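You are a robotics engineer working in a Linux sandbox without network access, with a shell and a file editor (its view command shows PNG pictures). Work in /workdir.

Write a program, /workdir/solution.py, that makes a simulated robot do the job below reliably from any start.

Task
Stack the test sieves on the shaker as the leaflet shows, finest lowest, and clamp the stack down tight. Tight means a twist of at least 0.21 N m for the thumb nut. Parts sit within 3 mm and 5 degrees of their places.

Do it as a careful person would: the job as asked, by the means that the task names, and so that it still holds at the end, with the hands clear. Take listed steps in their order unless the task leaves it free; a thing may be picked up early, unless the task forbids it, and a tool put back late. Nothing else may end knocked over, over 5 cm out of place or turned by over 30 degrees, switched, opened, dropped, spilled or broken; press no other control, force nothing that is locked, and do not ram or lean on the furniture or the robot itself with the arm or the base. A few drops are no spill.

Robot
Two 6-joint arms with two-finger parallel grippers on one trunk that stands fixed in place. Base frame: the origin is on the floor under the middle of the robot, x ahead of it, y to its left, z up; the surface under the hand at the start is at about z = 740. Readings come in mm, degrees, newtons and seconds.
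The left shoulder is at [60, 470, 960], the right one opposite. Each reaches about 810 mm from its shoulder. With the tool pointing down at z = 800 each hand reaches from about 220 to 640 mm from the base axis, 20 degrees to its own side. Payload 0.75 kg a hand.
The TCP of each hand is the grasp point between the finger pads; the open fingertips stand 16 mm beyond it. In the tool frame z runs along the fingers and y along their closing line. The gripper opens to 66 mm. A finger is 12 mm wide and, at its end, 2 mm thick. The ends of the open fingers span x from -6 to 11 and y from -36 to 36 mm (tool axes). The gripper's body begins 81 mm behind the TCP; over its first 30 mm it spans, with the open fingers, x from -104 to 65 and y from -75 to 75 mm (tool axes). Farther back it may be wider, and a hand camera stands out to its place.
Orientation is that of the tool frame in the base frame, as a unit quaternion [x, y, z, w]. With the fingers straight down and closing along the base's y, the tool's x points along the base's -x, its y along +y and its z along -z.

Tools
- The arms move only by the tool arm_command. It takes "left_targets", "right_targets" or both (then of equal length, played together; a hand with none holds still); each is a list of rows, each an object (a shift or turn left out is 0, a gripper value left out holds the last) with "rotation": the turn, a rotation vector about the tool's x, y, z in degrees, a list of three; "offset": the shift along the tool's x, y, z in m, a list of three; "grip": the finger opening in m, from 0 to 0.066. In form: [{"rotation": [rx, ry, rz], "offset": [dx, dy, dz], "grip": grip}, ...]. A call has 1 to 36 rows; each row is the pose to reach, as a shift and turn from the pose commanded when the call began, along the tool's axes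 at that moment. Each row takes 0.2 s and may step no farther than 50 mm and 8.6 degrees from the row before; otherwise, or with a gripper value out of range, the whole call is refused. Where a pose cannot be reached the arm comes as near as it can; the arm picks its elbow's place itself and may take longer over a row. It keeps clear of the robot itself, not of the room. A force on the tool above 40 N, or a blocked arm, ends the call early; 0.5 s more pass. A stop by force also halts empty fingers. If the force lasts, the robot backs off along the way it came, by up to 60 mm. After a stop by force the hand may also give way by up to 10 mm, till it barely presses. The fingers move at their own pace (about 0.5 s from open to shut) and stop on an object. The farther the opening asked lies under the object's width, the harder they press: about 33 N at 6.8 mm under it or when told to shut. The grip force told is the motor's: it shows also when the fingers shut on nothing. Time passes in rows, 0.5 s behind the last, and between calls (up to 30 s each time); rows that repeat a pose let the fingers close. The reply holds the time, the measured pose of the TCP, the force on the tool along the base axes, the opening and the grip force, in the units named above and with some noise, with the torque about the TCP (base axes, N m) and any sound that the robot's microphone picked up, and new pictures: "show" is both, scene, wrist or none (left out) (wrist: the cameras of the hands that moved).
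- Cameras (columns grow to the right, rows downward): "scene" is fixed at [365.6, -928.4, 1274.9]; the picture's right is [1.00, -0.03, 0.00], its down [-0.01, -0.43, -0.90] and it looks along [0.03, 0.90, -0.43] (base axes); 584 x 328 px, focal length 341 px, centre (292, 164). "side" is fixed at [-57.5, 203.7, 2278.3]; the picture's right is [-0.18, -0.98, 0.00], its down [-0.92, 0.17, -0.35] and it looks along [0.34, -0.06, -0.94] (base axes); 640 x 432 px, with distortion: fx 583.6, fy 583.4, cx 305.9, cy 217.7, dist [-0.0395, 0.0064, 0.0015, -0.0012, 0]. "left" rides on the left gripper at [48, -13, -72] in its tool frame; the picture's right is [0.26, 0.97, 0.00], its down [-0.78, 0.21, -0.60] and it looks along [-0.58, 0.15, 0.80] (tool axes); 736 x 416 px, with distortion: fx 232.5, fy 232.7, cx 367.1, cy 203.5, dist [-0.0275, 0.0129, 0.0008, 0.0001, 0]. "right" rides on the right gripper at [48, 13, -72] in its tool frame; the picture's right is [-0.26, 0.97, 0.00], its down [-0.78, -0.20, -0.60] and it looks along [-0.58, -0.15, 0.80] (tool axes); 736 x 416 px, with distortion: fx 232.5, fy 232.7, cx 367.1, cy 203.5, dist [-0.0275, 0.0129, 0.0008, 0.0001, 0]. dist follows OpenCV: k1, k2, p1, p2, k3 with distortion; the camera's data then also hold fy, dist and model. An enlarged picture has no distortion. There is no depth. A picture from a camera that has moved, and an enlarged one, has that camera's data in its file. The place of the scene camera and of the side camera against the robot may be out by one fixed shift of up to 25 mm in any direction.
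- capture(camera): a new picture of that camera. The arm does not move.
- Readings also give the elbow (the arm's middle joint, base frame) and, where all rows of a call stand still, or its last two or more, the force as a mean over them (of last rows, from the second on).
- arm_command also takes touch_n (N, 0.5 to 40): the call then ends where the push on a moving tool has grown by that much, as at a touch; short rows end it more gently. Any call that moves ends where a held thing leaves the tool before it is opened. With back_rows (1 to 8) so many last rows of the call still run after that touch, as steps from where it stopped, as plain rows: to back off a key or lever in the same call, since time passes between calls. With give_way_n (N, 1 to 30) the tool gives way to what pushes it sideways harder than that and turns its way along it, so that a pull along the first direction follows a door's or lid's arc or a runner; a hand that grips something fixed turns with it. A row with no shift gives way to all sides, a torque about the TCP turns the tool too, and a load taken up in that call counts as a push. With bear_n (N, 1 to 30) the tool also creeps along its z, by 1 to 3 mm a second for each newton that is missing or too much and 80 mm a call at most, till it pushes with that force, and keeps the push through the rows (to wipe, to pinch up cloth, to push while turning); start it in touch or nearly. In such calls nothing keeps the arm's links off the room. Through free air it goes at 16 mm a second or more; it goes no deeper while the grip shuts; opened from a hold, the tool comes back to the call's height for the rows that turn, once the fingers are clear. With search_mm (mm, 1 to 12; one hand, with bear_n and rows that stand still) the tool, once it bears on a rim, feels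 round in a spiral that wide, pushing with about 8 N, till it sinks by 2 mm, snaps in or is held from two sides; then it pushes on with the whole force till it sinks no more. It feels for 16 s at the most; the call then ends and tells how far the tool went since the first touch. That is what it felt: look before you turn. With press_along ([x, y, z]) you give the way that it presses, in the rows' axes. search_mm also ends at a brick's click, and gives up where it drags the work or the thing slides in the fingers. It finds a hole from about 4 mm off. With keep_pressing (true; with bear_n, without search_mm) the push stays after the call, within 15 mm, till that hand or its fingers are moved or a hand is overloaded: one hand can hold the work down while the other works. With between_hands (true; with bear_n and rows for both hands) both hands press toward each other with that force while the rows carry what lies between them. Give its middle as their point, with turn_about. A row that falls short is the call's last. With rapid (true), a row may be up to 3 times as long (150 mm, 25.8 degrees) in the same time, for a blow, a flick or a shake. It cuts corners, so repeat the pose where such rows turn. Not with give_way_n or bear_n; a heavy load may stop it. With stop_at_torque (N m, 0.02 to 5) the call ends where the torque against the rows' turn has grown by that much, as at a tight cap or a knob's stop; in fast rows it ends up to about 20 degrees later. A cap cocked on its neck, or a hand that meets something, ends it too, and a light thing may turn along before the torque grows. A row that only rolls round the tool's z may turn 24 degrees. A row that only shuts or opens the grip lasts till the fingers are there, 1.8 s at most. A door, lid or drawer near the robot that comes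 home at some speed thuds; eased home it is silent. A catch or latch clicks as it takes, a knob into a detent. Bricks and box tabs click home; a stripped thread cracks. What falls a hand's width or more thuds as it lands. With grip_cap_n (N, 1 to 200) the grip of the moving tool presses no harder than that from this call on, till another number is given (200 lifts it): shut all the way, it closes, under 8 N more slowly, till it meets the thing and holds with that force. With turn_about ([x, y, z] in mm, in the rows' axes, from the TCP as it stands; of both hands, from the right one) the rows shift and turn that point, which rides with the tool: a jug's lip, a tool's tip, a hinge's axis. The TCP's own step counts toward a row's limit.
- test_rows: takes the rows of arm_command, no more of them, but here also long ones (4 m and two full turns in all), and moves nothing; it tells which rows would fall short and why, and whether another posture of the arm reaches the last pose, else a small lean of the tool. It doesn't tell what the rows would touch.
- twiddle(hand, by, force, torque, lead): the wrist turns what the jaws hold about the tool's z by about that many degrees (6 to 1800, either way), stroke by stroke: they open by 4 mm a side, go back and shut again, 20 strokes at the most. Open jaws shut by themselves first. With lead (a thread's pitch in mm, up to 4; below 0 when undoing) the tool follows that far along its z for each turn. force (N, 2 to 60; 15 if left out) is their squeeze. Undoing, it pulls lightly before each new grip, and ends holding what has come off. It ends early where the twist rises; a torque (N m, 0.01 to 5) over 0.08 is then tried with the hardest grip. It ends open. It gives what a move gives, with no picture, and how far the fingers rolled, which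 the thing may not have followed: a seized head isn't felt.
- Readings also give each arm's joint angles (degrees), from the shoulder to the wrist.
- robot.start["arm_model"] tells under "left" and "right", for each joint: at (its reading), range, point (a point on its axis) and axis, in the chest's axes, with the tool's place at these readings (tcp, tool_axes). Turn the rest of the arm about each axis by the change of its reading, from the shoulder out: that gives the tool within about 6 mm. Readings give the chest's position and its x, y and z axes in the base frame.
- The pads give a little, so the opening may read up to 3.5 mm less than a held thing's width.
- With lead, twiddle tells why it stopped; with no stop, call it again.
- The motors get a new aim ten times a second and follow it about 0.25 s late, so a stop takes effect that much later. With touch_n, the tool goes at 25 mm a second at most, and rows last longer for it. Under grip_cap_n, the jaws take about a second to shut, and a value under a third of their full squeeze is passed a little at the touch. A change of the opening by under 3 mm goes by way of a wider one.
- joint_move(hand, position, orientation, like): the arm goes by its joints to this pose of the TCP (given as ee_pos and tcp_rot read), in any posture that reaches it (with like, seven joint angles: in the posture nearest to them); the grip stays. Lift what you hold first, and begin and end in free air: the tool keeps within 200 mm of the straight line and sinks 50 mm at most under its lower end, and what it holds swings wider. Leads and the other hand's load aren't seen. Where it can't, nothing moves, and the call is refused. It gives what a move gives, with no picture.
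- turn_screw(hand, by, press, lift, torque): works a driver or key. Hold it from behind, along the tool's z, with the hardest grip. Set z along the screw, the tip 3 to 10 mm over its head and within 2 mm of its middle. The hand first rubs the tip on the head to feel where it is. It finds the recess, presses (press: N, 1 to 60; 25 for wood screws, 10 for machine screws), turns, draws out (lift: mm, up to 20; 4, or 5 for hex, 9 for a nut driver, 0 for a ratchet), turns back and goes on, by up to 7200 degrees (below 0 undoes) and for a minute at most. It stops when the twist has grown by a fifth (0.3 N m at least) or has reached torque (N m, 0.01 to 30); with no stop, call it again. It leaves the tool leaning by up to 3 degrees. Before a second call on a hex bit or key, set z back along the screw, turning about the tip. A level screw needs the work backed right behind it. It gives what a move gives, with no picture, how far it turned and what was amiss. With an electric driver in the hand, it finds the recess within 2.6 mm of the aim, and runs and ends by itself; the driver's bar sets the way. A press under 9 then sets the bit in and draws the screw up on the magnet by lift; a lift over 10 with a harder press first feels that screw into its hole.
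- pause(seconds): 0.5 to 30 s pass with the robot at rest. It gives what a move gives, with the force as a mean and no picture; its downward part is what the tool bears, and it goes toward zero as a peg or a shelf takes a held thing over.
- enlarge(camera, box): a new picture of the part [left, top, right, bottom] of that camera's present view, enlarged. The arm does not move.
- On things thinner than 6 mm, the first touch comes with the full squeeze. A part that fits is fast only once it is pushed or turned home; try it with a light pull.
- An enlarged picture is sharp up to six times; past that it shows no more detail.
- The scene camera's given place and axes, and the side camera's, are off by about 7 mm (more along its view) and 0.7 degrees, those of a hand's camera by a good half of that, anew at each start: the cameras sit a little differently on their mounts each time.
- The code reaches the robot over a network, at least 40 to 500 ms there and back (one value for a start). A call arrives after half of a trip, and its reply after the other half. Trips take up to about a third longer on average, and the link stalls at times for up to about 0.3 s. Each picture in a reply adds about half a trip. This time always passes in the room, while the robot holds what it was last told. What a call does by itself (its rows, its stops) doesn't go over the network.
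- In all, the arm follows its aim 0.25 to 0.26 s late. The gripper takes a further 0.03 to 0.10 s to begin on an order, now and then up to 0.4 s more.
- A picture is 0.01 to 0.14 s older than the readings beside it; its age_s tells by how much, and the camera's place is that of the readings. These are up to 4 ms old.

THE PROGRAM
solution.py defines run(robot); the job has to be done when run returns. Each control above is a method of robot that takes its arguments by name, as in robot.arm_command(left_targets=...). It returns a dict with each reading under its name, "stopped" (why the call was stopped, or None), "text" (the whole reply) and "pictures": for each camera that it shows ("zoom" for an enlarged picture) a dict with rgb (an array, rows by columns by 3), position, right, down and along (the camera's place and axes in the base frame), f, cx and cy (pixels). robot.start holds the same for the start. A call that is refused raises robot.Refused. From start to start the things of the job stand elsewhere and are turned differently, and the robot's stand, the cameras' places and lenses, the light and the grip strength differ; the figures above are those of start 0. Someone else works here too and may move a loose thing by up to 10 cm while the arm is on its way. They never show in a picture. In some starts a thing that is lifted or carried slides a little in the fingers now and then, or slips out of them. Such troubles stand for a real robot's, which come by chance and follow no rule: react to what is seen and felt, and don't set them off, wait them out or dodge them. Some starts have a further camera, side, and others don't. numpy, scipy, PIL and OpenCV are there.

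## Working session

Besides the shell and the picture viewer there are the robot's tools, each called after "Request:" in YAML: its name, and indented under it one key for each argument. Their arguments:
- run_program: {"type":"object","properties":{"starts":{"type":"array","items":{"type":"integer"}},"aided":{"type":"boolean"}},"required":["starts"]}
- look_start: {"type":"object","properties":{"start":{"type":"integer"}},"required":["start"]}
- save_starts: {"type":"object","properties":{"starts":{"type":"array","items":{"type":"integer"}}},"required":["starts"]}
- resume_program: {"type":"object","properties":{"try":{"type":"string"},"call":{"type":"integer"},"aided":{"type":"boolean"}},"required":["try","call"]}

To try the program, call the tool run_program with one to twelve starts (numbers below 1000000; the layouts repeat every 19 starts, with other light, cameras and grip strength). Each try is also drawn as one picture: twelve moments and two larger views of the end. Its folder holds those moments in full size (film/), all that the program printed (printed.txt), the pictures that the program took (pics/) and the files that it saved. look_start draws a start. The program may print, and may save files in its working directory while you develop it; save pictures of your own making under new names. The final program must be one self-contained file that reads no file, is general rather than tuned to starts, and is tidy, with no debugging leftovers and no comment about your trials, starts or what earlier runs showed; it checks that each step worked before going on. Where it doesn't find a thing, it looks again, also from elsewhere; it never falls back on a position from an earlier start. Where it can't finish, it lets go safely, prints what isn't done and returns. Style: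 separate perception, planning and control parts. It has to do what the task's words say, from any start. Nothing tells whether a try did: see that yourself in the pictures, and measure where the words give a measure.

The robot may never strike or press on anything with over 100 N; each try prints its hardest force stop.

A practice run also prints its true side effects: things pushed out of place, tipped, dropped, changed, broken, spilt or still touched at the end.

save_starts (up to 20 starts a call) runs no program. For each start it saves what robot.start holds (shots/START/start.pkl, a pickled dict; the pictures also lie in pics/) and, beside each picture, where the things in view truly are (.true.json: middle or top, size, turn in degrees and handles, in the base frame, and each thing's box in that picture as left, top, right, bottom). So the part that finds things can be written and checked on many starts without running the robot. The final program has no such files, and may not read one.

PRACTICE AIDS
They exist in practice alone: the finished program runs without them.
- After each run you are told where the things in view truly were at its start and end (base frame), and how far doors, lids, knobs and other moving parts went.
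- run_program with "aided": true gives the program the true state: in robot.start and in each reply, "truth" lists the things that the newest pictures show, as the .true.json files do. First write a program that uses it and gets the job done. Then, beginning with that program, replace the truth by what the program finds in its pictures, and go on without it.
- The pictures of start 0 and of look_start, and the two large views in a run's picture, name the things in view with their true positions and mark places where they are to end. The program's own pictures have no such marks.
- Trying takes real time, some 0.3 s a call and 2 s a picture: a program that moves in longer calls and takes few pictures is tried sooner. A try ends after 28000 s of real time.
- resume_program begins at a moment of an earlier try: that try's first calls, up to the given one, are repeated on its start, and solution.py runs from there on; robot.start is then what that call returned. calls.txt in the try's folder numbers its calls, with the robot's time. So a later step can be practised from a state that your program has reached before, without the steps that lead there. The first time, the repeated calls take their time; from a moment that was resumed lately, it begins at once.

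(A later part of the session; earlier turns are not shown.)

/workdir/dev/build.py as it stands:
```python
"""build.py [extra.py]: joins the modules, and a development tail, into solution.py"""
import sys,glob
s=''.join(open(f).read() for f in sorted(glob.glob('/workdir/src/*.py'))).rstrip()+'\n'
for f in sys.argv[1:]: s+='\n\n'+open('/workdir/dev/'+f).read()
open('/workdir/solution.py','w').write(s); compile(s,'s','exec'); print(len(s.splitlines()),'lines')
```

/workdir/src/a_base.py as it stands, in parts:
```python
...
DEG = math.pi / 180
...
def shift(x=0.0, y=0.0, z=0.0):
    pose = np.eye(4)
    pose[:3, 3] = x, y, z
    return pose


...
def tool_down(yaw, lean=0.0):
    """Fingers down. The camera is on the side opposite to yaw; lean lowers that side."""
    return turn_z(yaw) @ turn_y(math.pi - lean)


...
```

Request:
run_program:
  starts: [0]

```text
start 0: the program ran to its end; ended at 81 s after 74 calls; force stops 1, the hardest at 42 N; side effects: none; picture: runs/007_start0/film.png
truly, at the start (base frame, mm): catch pan middle [408.0, 396.0, 752.0], turned 129.0 degrees; test sieve middle [492.0, -106.0, 752.0], turned -23.0 degrees; test sieve middle [334.0, 263.0, 752.0], turned -137.0 degrees; test sieve middle [561.0, -237.0, 752.0], turned 145.0 degrees; test sieve middle [585.0, 254.0, 752.0], turned -15.0 degrees; test sieve middle [380.0, -232.0, 752.0], turned 4.0 degrees; test sieve middle [461.0, 272.0, 752.0], turned -30.0 degrees; test sieve middle [341.0, 77.0, 752.0], turned -62.0 degrees; sieve cover middle [550.0, 438.0, 753.0], turned 21.0 degrees; clamp yoke middle [444.0, -385.0, 747.0], turned 144.0 degrees; thumb nut middle [621.0, 72.0, 749.0], turned -150.0 degrees; thumb nut middle [302.0, -266.0, 749.0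], turned -118.0 degrees
truly, at the end (base frame, mm): catch pan middle [408.0, 396.0, 752.0], turned 129.0 degrees; test sieve middle [492.0, -106.0, 752.0], turned -23.0 degrees; test sieve middle [334.0, 263.0, 752.0], turned -137.0 degrees; test sieve middle [561.0, -237.0, 752.0], turned 145.0 degrees; test sieve middle [585.0, 254.0, 752.0], turned -15.0 degrees; test sieve middle [380.0, -232.0, 752.0], turned 4.0 degrees; test sieve middle [461.0, 272.0, 752.0], turned -30.0 degrees; test sieve middle [341.0, 77.0, 752.0], turned -62.0 degrees; sieve cover middle [550.0, 438.0, 753.0], turned 21.0 degrees; clamp yoke middle [444.0, -385.0, 747.0], turned 144.0 degrees; thumb nut middle [621.0, 72.0, 749.0], turned -150.0 degrees; thumb nut middle [302.0, -266.0, 749.0], turned -118.0 degrees; sieve leaflet middle [810.0, 441.0, 873.0], turned -101.0 degrees
.42 -0.17  0.58]
 creep [ 3.51  1.19  0.25 -0.41 -0.22  0.64]
  1 [ 5.66  2.53 -0.86  0.86  0.12  3.03]
  -1 [ 5.84  1.55 -0.38 -0.02  0.16  3.16]
  1 [ 5.84  3.25 -1.78  1.    0.51  2.96]
  -1 [ 5.57  1.4   0.13  0.2  -0.35  2.82]
     [ 0.06  0.14 -0.09  0.06  0.06  0.07] [-5.63 -3.01  1.14 -1.03 -0.17 -2.82]
     [ 0.11  0.28 -0.18  0.11  0.11  0.14] [-5.63 -2.92  1.03 -1.03 -0.16 -2.72]
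     [ 0.17  0.42 -0.27  0.17  0.17  0.21] [-5.56 -2.78  1.03 -1.03 -0.3  -2.68]
     [ 0.22  0.56 -0.36  0.22  0.22  0.28] [-5.58 -2.64  1.02 -0.39 -0.26 -2.68]
     [ 0.28  0.7  -0.45  0.28  0.28  0.35] [-5.6  -2.52  0.88 -0.35 -0.08 -2.71]
     [ 0.34  0.84 -0.54  0.34  0.34  0.42] [-5.53 -2.56  0.94 -0.4  -0.27 -2.63]
     [ 0.39  0.98 -0.63  0.39  0.39  0.49] [-5.5  -2.15  0.65 -0.21  0.24 -2.65]
     [ 0.45  1.12 -0.72  0.45  0.45  0.56] [-5.49 -1.98  0.56 -0.16  0.31 -2.67]
     [ 0.5   1.26 -0.81  0.5   0.5   0.63] [-5.39 -1.99  0.53 -0.17  0.35 -2.56]
     [ 0.56  1.4  -0.9   0.56  0.56  0.7 ] [-5.25 -2.02  0.61 -0.22  0.11 -2.43]
     [ 0.62  1.54 -0.99  0.62  0.62  0.77] [-5.25 -2.02  0.61 -0.22  0.11 -2.43]
     [ 0.67  1.68 -1.08  0.67  0.67  0.84] [-5.15 -1.68  0.44 -0.23  0.19 -2.31]
     [ 0.73  1.82 -1.17  0.73  0.73  0.91] [-5.11 -1.47  0.31 -0.15  0.38 -1.98]
     [ 0.78  1.96 -1.26  0.78  0.78  0.98] [-5.11 -1.42  0.23 -0.11  0.58 -1.98]
     [ 0.7   1.75 -1.12  0.7   0.7   0.87] [-5.11 -1.42  0.23 -0.11  0.58 -1.98]
     [ 0.62  1.54 -0.99  0.62  0.62  0.77] [-5.09 -1.44  0.24 -0.11  0.58 -1.97]
     [ 0.53  1.33 -0.85  0.53  0.53  0.66] [-5.1  -1.43  0.21 -0.11  0.59 -1.97]
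     [ 0.45  1.12 -0.72  0.45  0.45  0.56] [-5.12 -1.4   0.19 -0.02  0.23 -1.98]
     [ 0.36  0.91 -0.58  0.36  0.36  0.45] [-5.13 -1.41  0.2  -0.01  0.22 -1.99]
     [ 0.28  0.7  -0.45  0.28  0.28  0.35] [-5.26 -1.38  0.16  0.01  0.32 -2.7 ]
     [ 0.2   0.49 -0.31  0.2   0.2   0.24] [-5.23 -1.42  0.22 -0.1   0.23 -2.63]
     [ 0.11  0.28 -0.18  0.11  0.11  0.14] [-5.29 -1.54  0.48 -0.17 -0.21 -2.7 ]
     [ 0.03  0.07 -0.04  0.03  0.03  0.03] [-5.36 -1.86  0.66 -0.16 -0.31 -2.77]
     [-0.06 -0.14  0.09 -0.06 -0.06 -0.07] [-5.69 -1.94  0.71 -0.13 -0.23 -3.11]
     [-0.14 -0.35  0.23 -0.14 -0.14 -0.18] [-5.72 -2.18  0.82 -0.76 -0.27 -3.24]
     [-0.22 -0.56  0.36 -0.22 -0.22 -0.28] [-5.69 -2.24  0.86 -0.88 -0.31 -3.15]
     [-0.31 -0.77  0.5  -0.31 -0.31 -0.39] [-5.66 -2.38  0.91 -0.89 -0.22 -3.11]
     [-0.39 -0.98  0.63 -0.39 -0.39 -0.49] [-5.72 -2.86  1.18 -1.03 -0.48 -3.19]
```

```bash
cd /workdir; grep -v '^     ' runs/007_start0/printed.txt | cut -c1-700; sed -n '/^q/,$p' runs/007_start0/printed.txt | sed -n 8,36p; cut -c1-200 runs/007_start0/calls.txt | sed -n '1,5p;36,42p'
```

```text
jm t 1.8 dir [ 1. -1.  1. -1. -1.  1.] lag [ 0.24 -1.04  0.1   0.08 -0.33  0.59] err [ 1.1  1.6 -4.4]
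time: 1.8
left_ee_pos: [317.8, 156.0, 1064.5]
left_tcp_rot: [0.001, 1.0, 0.008, -0.006]
left_wrist_force: [2.6, -2.6, 1.5]
left_ft_torque: [0.06, 0.13, -0.03]
left_gripper_width: 66.0
left_grasp_force: 0.1
left_joint angles: [50.6, 10.0, 0.0, 76.4, 0.0, 94.7, 50.4]
left_elbow: [132.4, 382.7, 1242.3]
right_ee_pos: [331.1, -428.4, 1075.6]
right_tcp_rot: [0.003, 1.0, -0.001, -0.011]
right_wrist_force: [5.1, 1.5, 3.2]
right_ft_torque: [0.06, 0.12, -0.15]
right_gripper_width: 66.2
right_grasp_force: 0.0
right_joint angles: [8.7, -15.2, 0.0, 103.3, 0.1, 93.2, 8.9]
right_elbow: [39.6, -473.6, 1266.4]
['stopped', 'text', 'taken', 'pictures']
jm t 3.3 dir [-1. -1.  1.  1. -1. -1.] lag [-0.1  -1.37 -0.09 -0.06  0.12 -0.19] err [-0.7 -0.6 -9.2]
q [22.39 16.37 93.86 -0.   69.77 22.39]
 creep [-0.08 -1.27 -0.23 -0.06  0.17 -0.06]
 creep [-0.06 -1.17 -0.39 -0.06  0.22 -0.03]
  1 [ 0.23 -0.19 -1.11  0.06  0.35  0.21]
  -1 [-0.33 -1.21 -0.48  0.06  0.2  -0.42]
  1 [ 0.03 -0.27 -0.98  0.33  0.06  0.02]
  -1 [-0.33 -1.21 -0.31 -0.26 -0.11 -0.29]
skip
jm t 43.0 dir [-1.  1. -1.  1. -1. -1.] lag [ 3.42  1.3   0.15 -0.15 -0.32  0.01] err [14.2 25.4 11.9]
q [ 22.85  43.34  73.57  10.69  59.62 -72.29]
 creep [ 3.52  1.23  0.17 -0.42 -0.17  0.58]
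 creep [ 3.51  1.19  0.25 -0.41 -0.22  0.64]
  1 [ 5.66  2.53 -0.86  0.86  0.12  3.03]
  -1 [ 5.84  1.55 -0.38 -0.02  0.16  3.16]
  1 [ 5.84  3.25 -1.78  1.    0.51  2.96]
  -1 [ 5.57  1.4   0.13  0.2  -0.35  2.82]
     [ 0.06  0.14 -0.09  0.06  0.06  0.07] [-0.03  0.07  1.27 -0.2  -0.27 -0.19]
     [ 0.11  0.28 -0.18  0.11  0.11  0.14] [ 0.    0.52  0.79 -0.    0.19  0.12]
     [ 0.17  0.42 -0.27  0.17  0.17  0.21] [-0.01  0.64  0.73  0.04  0.23  0.09]
     [ 0.22  0.56 -0.36  0.22  0.22  0.28] [0.02 0.7  0.73 0.04 0.16 0.12]
     [ 0.28  0.7  -0.45  0.28  0.28  0.35] [0.01 0.9  0.51 0.09 0.29 0.09]
     [ 0.34  0.84 -0.54  0.34  0.34  0.42] [0.13 0.96 0.51 0.09 0.23 0.21]
     [ 0.39  0.98 -0.63  0.39  0.39  0.49] [0.19 1.04 0.47 0.09 0.19 0.16]
     [ 0.45  1.12 -0.72  0.45  0.45  0.56] [0.24 1.4  0.27 0.28 0.46 0.26]
     [ 0.5   1.26 -0.81  0.5   0.5   0.63] [0.31 1.4  0.24 0.29 0.48 0.32]
     [ 0.56  1.4  -0.9   0.56  0.56  0.7 ] [0.45 1.73 0.13 0.27 0.53 0.35]
     [ 0.62  1.54 -0.99  0.62  0.62  0.77] [0.45 1.75 0.11 0.39 0.47 0.65]
     [ 0.67  1.68 -1.08  0.67  0.67  0.84] [ 0.51  2.01 -0.02  0.38  0.6   0.72]
     [ 0.73  1.82 -1.17  0.73  0.73  0.91] [ 0.72  2.1  -0.12  0.34  0.51  1.05]
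     [ 0.78  1.96 -1.26  0.78  0.78  0.98] [ 0.68  2.1  -0.12  0.45  0.46  0.98]
     [ 0.7   1.75 -1.12  0.7   0.7   0.87] [ 0.7   2.13 -0.16  0.45  0.47  1.  ]
     [ 0.62  1.54 -0.99  0.62  0.62  0.77] [ 0.69  2.12 -0.15  0.45  0.47  0.99]
     [ 0.53  1.33 -0.85  0.53  0.53  0.66] [ 0.66  2.16 -0.22  0.43  0.75  0.96]
     [ 0.45  1.12 -0.72  0.45  0.45  0.56] [ 0.65  2.17 -0.25  0.43  0.78  0.96]
     [ 0.36  0.91 -0.58  0.36  0.36  0.45] [ 0.68  2.07 -0.1   0.19  0.19  0.61]
     [ 0.28  0.7  -0.45  0.28  0.28  0.35] [ 0.58  2.11 -0.18  0.28  0.45  0.48]
     [ 0.2   0.49 -0.31  0.2   0.2   0.24] [ 0.58  2.07 -0.24  0.07  0.38  0.55]
     [ 0.11  0.28 -0.18  0.11  0.11  0.14] [ 0.46  1.89 -0.19  0.08  0.25  0.43]
     [ 0.03  0.07 -0.04  0.03  0.03  0.03] [ 0.41  1.73 -0.16  0.03  0.28  0.4 ]
     [-0.06 -0.14  0.09 -0.06 -0.06 -0.07] [ 0.21  1.39  0.08 -0.05 -0.09  0.22]
     [-0.14 -0.35  0.23 -0.14 -0.14 -0.18] [ 0.16  1.21  0.19 -0.1  -0.13  0.19]
     [-0.22 -0.56  0.36 -0.22 -0.22 -0.28] [-0.12  1.11  0.19  0.01 -0.06 -0.13]
     [-0.31 -0.77  0.5  -0.31 -0.31 -0.39] [-0.1   0.8   0.39 -0.04 -0.06 -0.43]
     [-0.39 -0.98  0.63 -0.39 -0.39 -0.49] [-0.27  0.27  0.87 -0.11 -0.48 -0.69]
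skip
1 1.8 s joint_move
2 1.9 s capture
3 3.3 s joint_move
4 8.8 s pause
5 14.4 s pause
36 39.5 s arm_command
37 40.2 s arm_command
38 41.0 s arm_command
39 43.0 s joint_move
40 48.6 s pause
41 54.1 s pause
42 55.3 s arm_command
```

View /workdir/runs/007_start0/film.png

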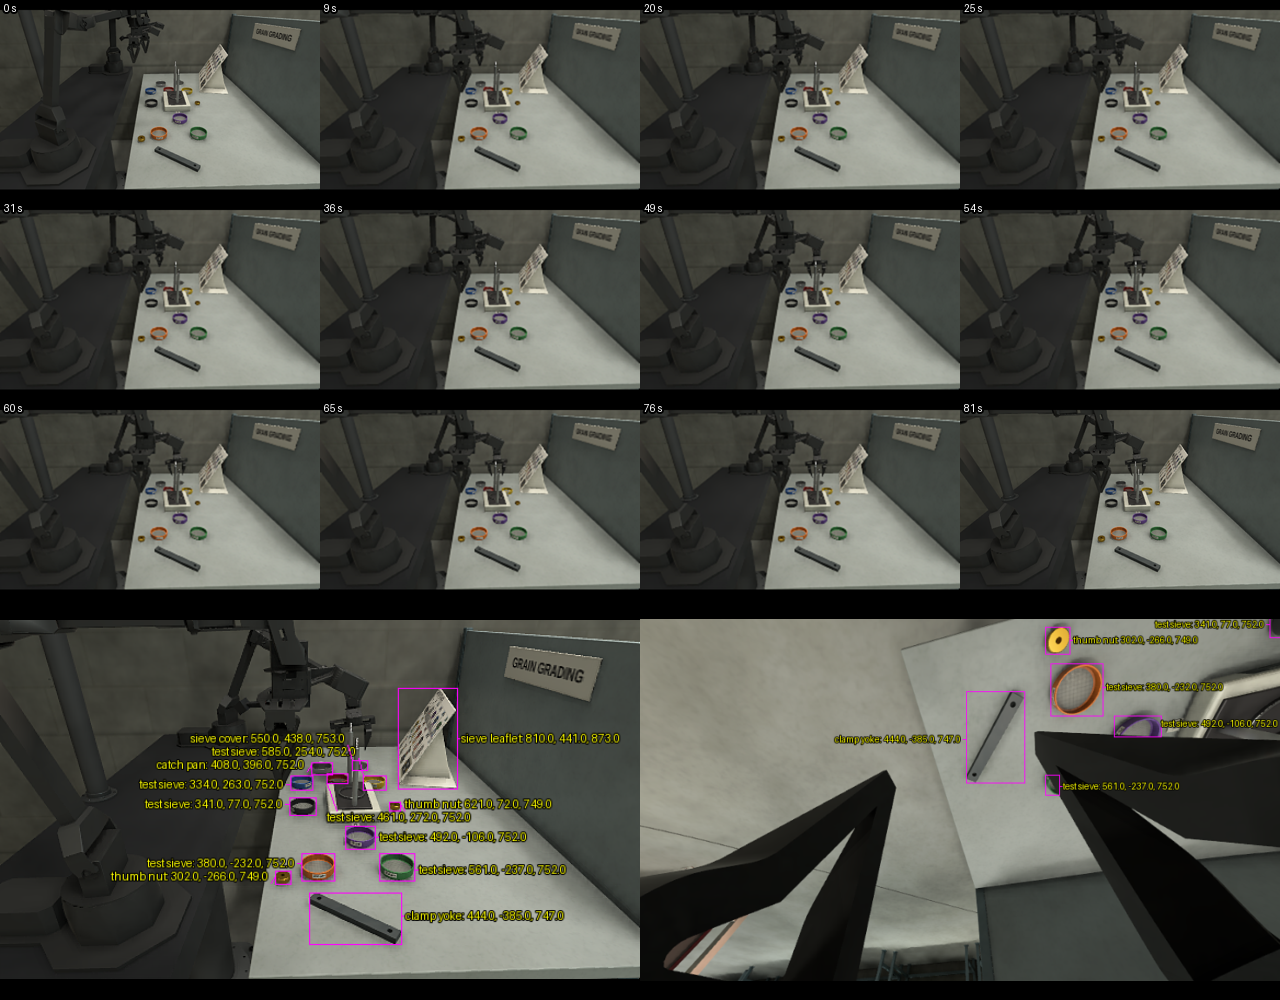

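```bash
cd /workdir; df -h . | tail -1; du -sh runs/*; ls runs/004_start0 runs/004_start0/pics | head -20; cat > dev/x2.py <<'E'
import pickle
def run(robot):
    log=[robot.start]; last=[robot.start]
    def jm(h,T):
        last[0]=robot.joint_move(hand=h,position=T[:3,3].tolist(),orientation=Rotation.from_matrix(T[:3,:3]).as_quat().tolist())
    def keep(h,r,key):
        p=dict(r['pictures'][key]); p['hand']=h; p['read']={k:v for k,v in last[0].items() if k not in('pictures','text')}; log.append(p)
    robot.arm_command(left_targets=[{'grip':0.004}],right_targets=[{'grip':0.004}])
    jm('right',shift(335,-290,1060)@tool_down(15*DEG))
    for h,y in(('left',110),('left',480),('right',-290)):
        yaw=(-15 if h=='left' else 15)*DEG
        for x,z,l in((335,1060,0),(440,1050,10)):
            jm(h,shift(x,y,z)@tool_down(yaw,l*DEG))
            if l==0 and y!=480: keep(h,robot.capture(camera=h),h)
            keep(h,robot.enlarge(camera=h,box=[160,0,576,235]),'zoom')
    pickle.dump(log,open('log.pkl','wb'))
E
python dev/build.py x2.py
```

```text
/dev/vda        252G  1.8G   80G   3% /
7.0M	runs/002_start0
17M	runs/003_start0
44M	runs/004_start0
65M	runs/005_start0
65M	runs/005_start16
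25M	runs/006_start0
5.0M	runs/007_start0
runs/004_start0:
calls.txt
film
film.png
log.pkl
pics
printed.txt
solution.py

runs/004_start0/pics:
000_left.json
000_left.png
000_right.json
000_right.png
000_scene.json
000_scene.png
000_side.json
000_side.png
005_right.json
005_right.png
662 lines
```

Request:
run_program:
  starts: [19,20,21,22,23,24,25,26,27,28]

```text
start 19: the program ran to its end; ended at 11 s after 16 calls; force stops 0; side effects: none; picture: runs/008_start19/film.png
truly, at the start (base frame, mm): catch pan middle [408.0, 396.0, 752.0], turned 129.0 degrees; test sieve middle [492.0, -106.0, 752.0], turned -23.0 degrees; test sieve middle [334.0, 263.0, 752.0], turned -137.0 degrees; test sieve middle [560.0, -237.0, 752.0], turned 145.0 degrees; test sieve middle [585.0, 254.0, 752.0], turned -15.0 degrees; test sieve middle [380.0, -232.0, 752.0], turned 4.0 degrees; test sieve middle [461.0, 272.0, 752.0], turned -30.0 degrees; test sieve middle [341.0, 77.0, 752.0], turned -62.0 degrees; sieve cover middle [551.0, 438.0, 753.0], turned 21.0 degrees; clamp yoke middle [444.0, -386.0, 747.0], turned 144.0 degrees; thumb nut middle [621.0, 71.0, 749.0], turned -150.0 degrees; thumb nut middle [302.0, -266.0, 749.0], turned -118.0 degrees
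truly, at the end (base frame, mm): catch pan middle [408.0, 396.0, 752.0], turned 129.0 degrees; test sieve middle [492.0, -106.0, 752.0], turned -23.0 degrees; test sieve middle [334.0, 263.0, 752.0], turned -137.0 degrees; test sieve middle [560.0, -237.0, 752.0], turned 145.0 degrees; test sieve middle [585.0, 254.0, 752.0], turned -15.0 degrees; test sieve middle [380.0, -232.0, 752.0], turned 4.0 degrees; test sieve middle [461.0, 272.0, 752.0], turned -30.0 degrees; test sieve middle [341.0, 77.0, 752.0], turned -62.0 degrees; sieve cover middle [551.0, 438.0, 753.0], turned 21.0 degrees; clamp yoke middle [444.0, -386.0, 747.0], turned 144.0 degrees; thumb nut middle [621.0, 71.0, 749.0], turned -150.0 degrees; thumb nut middle [302.0, -266.0, 749.0], turned -118.0 degrees; sieve leaflet middle [810.0, 441.0, 873.0], turned -101.0 degrees

start 20: the program ran to its end; ended at 10 s after 16 calls; force stops 0; side effects: none; picture: runs/008_start20/film.png
truly, at the start (base frame, mm): catch pan middle [561.0, 424.0, 752.0], turned -82.0 degrees; test sieve middle [433.0, -159.0, 752.0], turned -3.0 degrees; test sieve middle [402.0, 238.0, 752.0], turned -73.0 degrees; test sieve middle [536.0, -298.0, 752.0], turned -116.0 degrees; test sieve middle [589.0, 242.0, 752.0], turned 178.0 degrees; test sieve middle [331.0, -304.0, 752.0], turned -87.0 degrees; test sieve middle [419.0, 382.0, 752.0], turned 171.0 degrees; test sieve middle [639.0, -103.0, 752.0], turned 55.0 degrees; sieve cover middle [459.0, 537.0, 753.0], turned 42.0 degrees; clamp yoke middle [464.0, -491.0, 747.0], turned -19.0 degrees; thumb nut middle [372.0, -10.0, 749.0], turned -112.0 degrees; thumb nut middle [348.0, 107.0, 749.0], turned -180.0 degrees
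truly, at the end (base frame, mm): catch pan middle [561.0, 424.0, 752.0], turned -82.0 degrees; test sieve middle [433.0, -159.0, 752.0], turned -3.0 degrees; test sieve middle [402.0, 238.0, 752.0], turned -73.0 degrees; test sieve middle [536.0, -298.0, 752.0], turned -116.0 degrees; test sieve middle [589.0, 242.0, 752.0], turned 178.0 degrees; test sieve middle [331.0, -304.0, 752.0], turned -87.0 degrees; test sieve middle [419.0, 382.0, 752.0], turned 171.0 degrees; test sieve middle [639.0, -103.0, 752.0], turned 55.0 degrees; sieve cover middle [459.0, 537.0, 753.0], turned 42.0 degrees; clamp yoke middle [464.0, -491.0, 747.0], turned -19.0 degrees; thumb nut middle [372.0, -10.0, 749.0], turned -112.0 degrees; thumb nut middle [348.0, 107.0, 749.0], turned -180.0 degrees; sieve leaflet middle [778.0, 285.0, 873.0], turned -94.0 degrees

start 21: the program ran to its end; ended at 10 s after 16 calls; force stops 0; side effects: none; picture: runs/008_start21/film.png
truly, at the start (base frame, mm): catch pan middle [529.0, 547.0, 752.0], turned -15.0 degrees; test sieve middle [345.0, 2.0, 752.0], turned -102.0 degrees; test sieve middle [447.0, 427.0, 752.0], turned 150.0 degrees; test sieve middle [556.0, -125.0, 752.0], turned -99.0 degrees; test sieve middle [589.0, 408.0, 752.0], turned 153.0 degrees; test sieve middle [352.0, -109.0, 752.0], turned -99.0 degrees; test sieve middle [405.0, 563.0, 752.0], turned 121.0 degrees; test sieve middle [463.0, -1.0, 752.0], turned 2.0 degrees; sieve cover middle [578.0, 681.0, 753.0], turned 101.0 degrees; clamp yoke middle [413.0, -275.0, 747.0], turned 69.0 degrees; thumb nut middle [315.0, 209.0, 749.0], turned 157.0 degrees; thumb nut middle [307.0, 304.0, 749.0], turned 69.0 degrees
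truly, at the end (base frame, mm): catch pan middle [529.0, 547.0, 752.0], turned -15.0 degrees; test sieve middle [345.0, 2.0, 752.0], turned -102.0 degrees; test sieve middle [447.0, 427.0, 752.0], turned 150.0 degrees; test sieve middle [556.0, -125.0, 752.0], turned -99.0 degrees; test sieve middle [589.0, 408.0, 752.0], turned 153.0 degrees; test sieve middle [352.0, -109.0, 752.0], turned -99.0 degrees; test sieve middle [405.0, 563.0, 752.0], turned 121.0 degrees; test sieve middle [463.0, -1.0, 752.0], turned 2.0 degrees; sieve cover middle [578.0, 681.0, 753.0], turned 101.0 degrees; clamp yoke middle [413.0, -275.0, 747.0], turned 69.0 degrees; thumb nut middle [315.0, 209.0, 749.0], turned 157.0 degrees; thumb nut middle [307.0, 304.0, 749.0], turned 69.0 degrees; sieve leaflet middle [805.0, 507.0, 873.0], turned -93.0 degrees

start 22: the program ran to its end; ended at 14 s after 16 calls; force stops 0; side effects: none; picture: runs/008_start22/film.png
truly, at the start (base frame, mm): catch pan middle [501.0, 372.0, 752.0], turned 35.0 degrees; test sieve middle [379.0, -148.0, 752.0], turned 30.0 degrees; test sieve middle [349.0, 175.0, 752.0], turned 37.0 degrees; test sieve middle [698.0, -174.0, 752.0], turned -161.0 degrees; test sieve middle [607.0, 191.0, 752.0], turned -119.0 degrees; test sieve middle [413.0, -315.0, 752.0], turned -46.0 degrees; test sieve middle [339.0, 415.0, 752.0], turned -72.0 degrees; test sieve middle [536.0, -167.0, 752.0], turned 149.0 degrees; sieve cover middle [462.0, 505.0, 753.0], turned 129.0 degrees; clamp yoke middle [589.0, -385.0, 747.0], turned 24.0 degrees; thumb nut middle [331.0, -47.0, 749.0], turned 71.0 degrees; thumb nut middle [354.0, 50.0, 749.0], turned 173.0 degrees
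truly, at the end (base frame, mm): catch pan middle [501.0, 372.0, 752.0], turned 35.0 degrees; test sieve middle [379.0, -148.0, 752.0], turned 30.0 degrees; test sieve middle [349.0, 175.0, 752.0], turned 37.0 degrees; test sieve middle [698.0, -174.0, 752.0], turned -161.0 degrees; test sieve middle [607.0, 191.0, 752.0], turned -119.0 degrees; test sieve middle [413.0, -315.0, 752.0], turned -46.0 degrees; test sieve middle [339.0, 415.0, 752.0], turned -72.0 degrees; test sieve middle [536.0, -167.0, 752.0], turned 149.0 degrees; sieve cover middle [462.0, 505.0, 753.0], turned 129.0 degrees; clamp yoke middle [589.0, -385.0, 747.0], turned 24.0 degrees; thumb nut middle [331.0, -47.0, 749.0], turned 71.0 degrees; thumb nut middle [354.0, 50.0, 749.0], turned 173.0 degrees

start 23: the program ran to its end; ended at 16 s after 16 calls; force stops 0; side effects: none; picture: runs/008_start23/film.png
truly, at the start (base frame, mm): catch pan middle [573.0, 352.0, 752.0], turned 81.0 degrees; test sieve middle [291.0, 99.0, 752.0], turned -125.0 degrees; test sieve middle [343.0, 441.0, 752.0], turned 53.0 degrees; test sieve middle [373.0, -80.0, 752.0], turned 95.0 degrees; test sieve middle [585.0, 241.0, 752.0], turned -23.0 degrees; test sieve middle [445.0, -310.0, 752.0], turned 90.0 degrees; test sieve middle [445.0, 251.0, 752.0], turned -116.0 degrees; test sieve middle [636.0, -135.0, 752.0], turned -128.0 degrees; sieve cover middle [528.0, 486.0, 753.0], turned 72.0 degrees; clamp yoke middle [423.0, -468.0, 747.0], turned 35.0 degrees; thumb nut middle [322.0, 194.0, 749.0], turned -132.0 degrees; thumb nut middle [482.0, -158.0, 749.0], turned 89.0 degrees
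truly, at the end (base frame, mm): catch pan middle [573.0, 352.0, 752.0], turned 81.0 degrees; test sieve middle [291.0, 99.0, 752.0], turned -125.0 degrees; test sieve middle [343.0, 441.0, 752.0], turned 53.0 degrees; test sieve middle [373.0, -80.0, 752.0], turned 95.0 degrees; test sieve middle [585.0, 241.0, 752.0], turned -23.0 degrees; test sieve middle [445.0, -310.0, 752.0], turned 90.0 degrees; test sieve middle [445.0, 251.0, 752.0], turned -116.0 degrees; test sieve middle [636.0, -135.0, 752.0], turned -128.0 degrees; sieve cover middle [528.0, 486.0, 753.0], turned 72.0 degrees; clamp yoke middle [423.0, -468.0, 747.0], turned 35.0 degrees; thumb nut middle [322.0, 194.0, 749.0], turned -132.0 degrees; thumb nut middle [482.0, -158.0, 749.0], turned 89.0 degrees

start 24: the program ran to its end; ended at 13 s after 16 calls; force stops 0; side effects: none; picture: runs/008_start24/film.png
truly, at the start (base frame, mm): catch pan middle [514.0, 487.0, 752.0], turned 2.0 degrees; test sieve middle [341.0, 112.0, 752.0], turned 70.0 degrees; test sieve middle [465.0, 353.0, 752.0], turned -162.0 degrees; test sieve middle [356.0, -337.0, 752.0], turned -61.0 degrees; test sieve middle [351.0, 299.0, 752.0], turned -160.0 degrees; test sieve middle [345.0, -157.0, 752.0], turned -78.0 degrees; test sieve middle [373.0, 520.0, 752.0], turned 130.0 degrees; test sieve middle [603.0, -6.0, 752.0], turned 171.0 degrees; sieve cover middle [574.0, 613.0, 753.0], turned 66.0 degrees; clamp yoke middle [545.0, -204.0, 747.0], turned -41.0 degrees; thumb nut middle [604.0, 296.0, 749.0], turned 76.0 degrees; thumb nut middle [397.0, -59.0, 749.0], turned 170.0 degrees
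truly, at the end (base frame, mm): catch pan middle [514.0, 487.0, 752.0], turned 2.0 degrees; test sieve middle [341.0, 112.0, 752.0], turned 70.0 degrees; test sieve middle [465.0, 353.0, 752.0], turned -162.0 degrees; test sieve middle [356.0, -337.0, 752.0], turned -61.0 degrees; test sieve middle [351.0, 299.0, 752.0], turned -160.0 degrees; test sieve middle [345.0, -157.0, 752.0], turned -78.0 degrees; test sieve middle [373.0, 520.0, 752.0], turned 130.0 degrees; test sieve middle [603.0, -6.0, 752.0], turned 171.0 degrees; sieve cover middle [574.0, 613.0, 753.0], turned 66.0 degrees; clamp yoke middle [545.0, -204.0, 747.0], turned -41.0 degrees; thumb nut middle [604.0, 296.0, 749.0], turned 76.0 degrees; thumb nut middle [397.0, -59.0, 749.0], turned 170.0 degrees; sieve leaflet middle [783.0, 389.0, 873.0], turned -103.0 degrees

start 25: the program ran to its end; ended at 10 s after 16 calls; force stops 0; side effects: none; picture: runs/008_start25/film.png
truly, at the start (base frame, mm): catch pan middle [578.0, 234.0, 752.0], turned -61.0 degrees; test sieve middle [412.0, -145.0, 752.0], turned -138.0 degrees; test sieve middle [447.0, 265.0, 752.0], turned -170.0 degrees; test sieve middle [584.0, -241.0, 752.0], turned -4.0 degrees; test sieve middle [332.0, 70.0, 752.0], turned -71.0 degrees; test sieve middle [374.0, -273.0, 752.0], turned -97.0 degrees; test sieve middle [340.0, 268.0, 752.0], turned -178.0 degrees; test sieve middle [629.0, -107.0, 752.0], turned 138.0 degrees; sieve cover middle [556.0, 516.0, 753.0], turned 57.0 degrees; clamp yoke middle [496.0, -358.0, 747.0], turned -4.0 degrees; thumb nut middle [602.0, 30.0, 749.0], turned -158.0 degrees; thumb nut middle [291.0, -52.0, 749.0], turned -120.0 degrees
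truly, at the end (base frame, mm): catch pan middle [578.0, 234.0, 752.0], turned -61.0 degrees; test sieve middle [412.0, -145.0, 752.0], turned -138.0 degrees; test sieve middle [447.0, 265.0, 752.0], turned -170.0 degrees; test sieve middle [584.0, -241.0, 752.0], turned -4.0 degrees; test sieve middle [332.0, 70.0, 752.0], turned -71.0 degrees; test sieve middle [374.0, -273.0, 752.0], turned -97.0 degrees; test sieve middle [340.0, 268.0, 752.0], turned -178.0 degrees; test sieve middle [629.0, -107.0, 752.0], turned 138.0 degrees; sieve cover middle [556.0, 516.0, 753.0], turned 57.0 degrees; clamp yoke middle [496.0, -358.0, 747.0], turned -4.0 degrees; thumb nut middle [602.0, 30.0, 749.0], turned -158.0 degrees; thumb nut middle [291.0, -52.0, 749.0], turned -120.0 degrees; sieve leaflet middle [752.0, 322.0, 873.0], turned -92.0 degrees

start 26: the program ran to its end; ended at 11 s after 16 calls; force stops 0; side effects: none; picture: runs/008_start26/film.png
truly, at the start (base frame, mm): catch pan middle [547.0, 415.0, 752.0], turned 109.0 degrees; test sieve middle [304.0, -15.0, 752.0], turned -114.0 degrees; test sieve middle [387.0, 238.0, 752.0], turned 159.0 degrees; test sieve middle [622.0, -201.0, 752.0], turned -137.0 degrees; test sieve middle [586.0, 271.0, 752.0], turned 30.0 degrees; test sieve middle [318.0, -232.0, 752.0], turned 5.0 degrees; test sieve middle [342.0, 499.0, 752.0], turned -119.0 degrees; test sieve middle [617.0, -76.0, 752.0], turned 106.0 degrees; sieve cover middle [513.0, 531.0, 753.0], turned 80.0 degrees; clamp yoke middle [447.0, -384.0, 747.0], turned -16.0 degrees; thumb nut middle [419.0, -62.0, 749.0], turned 155.0 degrees; thumb nut middle [399.0, -210.0, 749.0], turned -137.0 degrees
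truly, at the end (base frame, mm): catch pan middle [547.0, 415.0, 752.0], turned 109.0 degrees; test sieve middle [304.0, -15.0, 752.0], turned -114.0 degrees; test sieve middle [387.0, 238.0, 752.0], turned 159.0 degrees; test sieve middle [622.0, -201.0, 752.0], turned -137.0 degrees; test sieve middle [586.0, 271.0, 752.0], turned 30.0 degrees; test sieve middle [318.0, -232.0, 752.0], turned 5.0 degrees; test sieve middle [342.0, 499.0, 752.0], turned -119.0 degrees; test sieve middle [617.0, -76.0, 752.0], turned 106.0 degrees; sieve cover middle [513.0, 531.0, 753.0], turned 80.0 degrees; clamp yoke middle [447.0, -384.0, 747.0], turned -16.0 degrees; thumb nut middle [419.0, -62.0, 749.0], turned 155.0 degrees; thumb nut middle [399.0, -210.0, 749.0], turned -137.0 degrees; sieve leaflet middle [797.0, 318.0, 873.0], turned -78.0 degrees

start 27: the program ran to its end; ended at 12 s after 16 calls; force stops 0; side effects: none; picture: runs/008_start27/film.png
truly, at the start (base frame, mm): catch pan middle [411.0, 390.0, 752.0], turned 22.0 degrees; test sieve middle [418.0, -134.0, 752.0], turned 87.0 degrees; test sieve middle [329.0, 213.0, 752.0], turned 1.0 degrees; test sieve middle [584.0, -280.0, 752.0], turned -99.0 degrees; test sieve middle [484.0, 263.0, 752.0], turned 71.0 degrees; test sieve middle [318.0, -268.0, 752.0], turned -178.0 degrees; test sieve middle [337.0, 82.0, 752.0], turned 104.0 degrees; test sieve middle [564.0, -158.0, 752.0], turned -69.0 degrees; sieve cover middle [561.0, 401.0, 753.0], turned 13.0 degrees; clamp yoke middle [395.0, -382.0, 747.0], turned 22.0 degrees; thumb nut middle [362.0, -54.0, 749.0], turned 23.0 degrees; thumb nut middle [308.0, -188.0, 749.0], turned 132.0 degrees
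truly, at the end (base frame, mm): catch pan middle [411.0, 390.0, 752.0], turned 22.0 degrees; test sieve middle [418.0, -134.0, 752.0], turned 87.0 degrees; test sieve middle [329.0, 213.0, 752.0], turned 1.0 degrees; test sieve middle [584.0, -280.0, 752.0], turned -99.0 degrees; test sieve middle [484.0, 263.0, 752.0], turned 71.0 degrees; test sieve middle [318.0, -268.0, 752.0], turned -178.0 degrees; test sieve middle [337.0, 82.0, 752.0], turned 104.0 degrees; test sieve middle [564.0, -158.0, 752.0], turned -69.0 degrees; sieve cover middle [561.0, 401.0, 753.0], turned 13.0 degrees; clamp yoke middle [395.0, -382.0, 747.0], turned 22.0 degrees; thumb nut middle [362.0, -54.0, 749.0], turned 23.0 degrees; thumb nut middle [308.0, -188.0, 749.0], turned 132.0 degrees

start 28: the program ran to its end; ended at 13 s after 16 calls; force stops 0; side effects: none; picture: runs/008_start28/film.png
truly, at the start (base frame, mm): catch pan middle [491.0, 422.0, 752.0], turned 12.0 degrees; test sieve middle [412.0, -94.0, 752.0], turned -10.0 degrees; test sieve middle [335.0, 219.0, 752.0], turned 173.0 degrees; test sieve middle [513.0, -415.0, 752.0], turned -51.0 degrees; test sieve middle [521.0, 299.0, 752.0], turned 34.0 degrees; test sieve middle [630.0, -256.0, 752.0], turned -102.0 degrees; test sieve middle [359.0, 406.0, 752.0], turned -151.0 degrees; test sieve middle [597.0, -88.0, 752.0], turned -9.0 degrees; sieve cover middle [535.0, 567.0, 753.0], turned 93.0 degrees; clamp yoke middle [340.0, -369.0, 747.0], turned 65.0 degrees; thumb nut middle [340.0, 14.0, 749.0], turned -59.0 degrees; thumb nut middle [311.0, 134.0, 749.0], turned -84.0 degrees
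truly, at the end (base frame, mm): catch pan middle [491.0, 422.0, 752.0], turned 12.0 degrees; test sieve middle [412.0, -94.0, 752.0], turned -10.0 degrees; test sieve middle [335.0, 219.0, 752.0], turned 173.0 degrees; test sieve middle [513.0, -415.0, 752.0], turned -51.0 degrees; test sieve middle [521.0, 299.0, 752.0], turned 34.0 degrees; test sieve middle [630.0, -256.0, 752.0], turned -102.0 degrees; test sieve middle [359.0, 406.0, 752.0], turned -151.0 degrees; test sieve middle [597.0, -88.0, 752.0], turned -9.0 degrees; sieve cover middle [535.0, 567.0, 753.0], turned 93.0 degrees; clamp yoke middle [340.0, -369.0, 747.0], turned 65.0 degrees; thumb nut middle [340.0, 14.0, 749.0], turned -59.0 degrees; thumb nut middle [311.0, 134.0, 749.0], turned -84.0 degrees; sieve leaflet middle [729.0, 396.0, 873.0], turned -84.0 degrees
```

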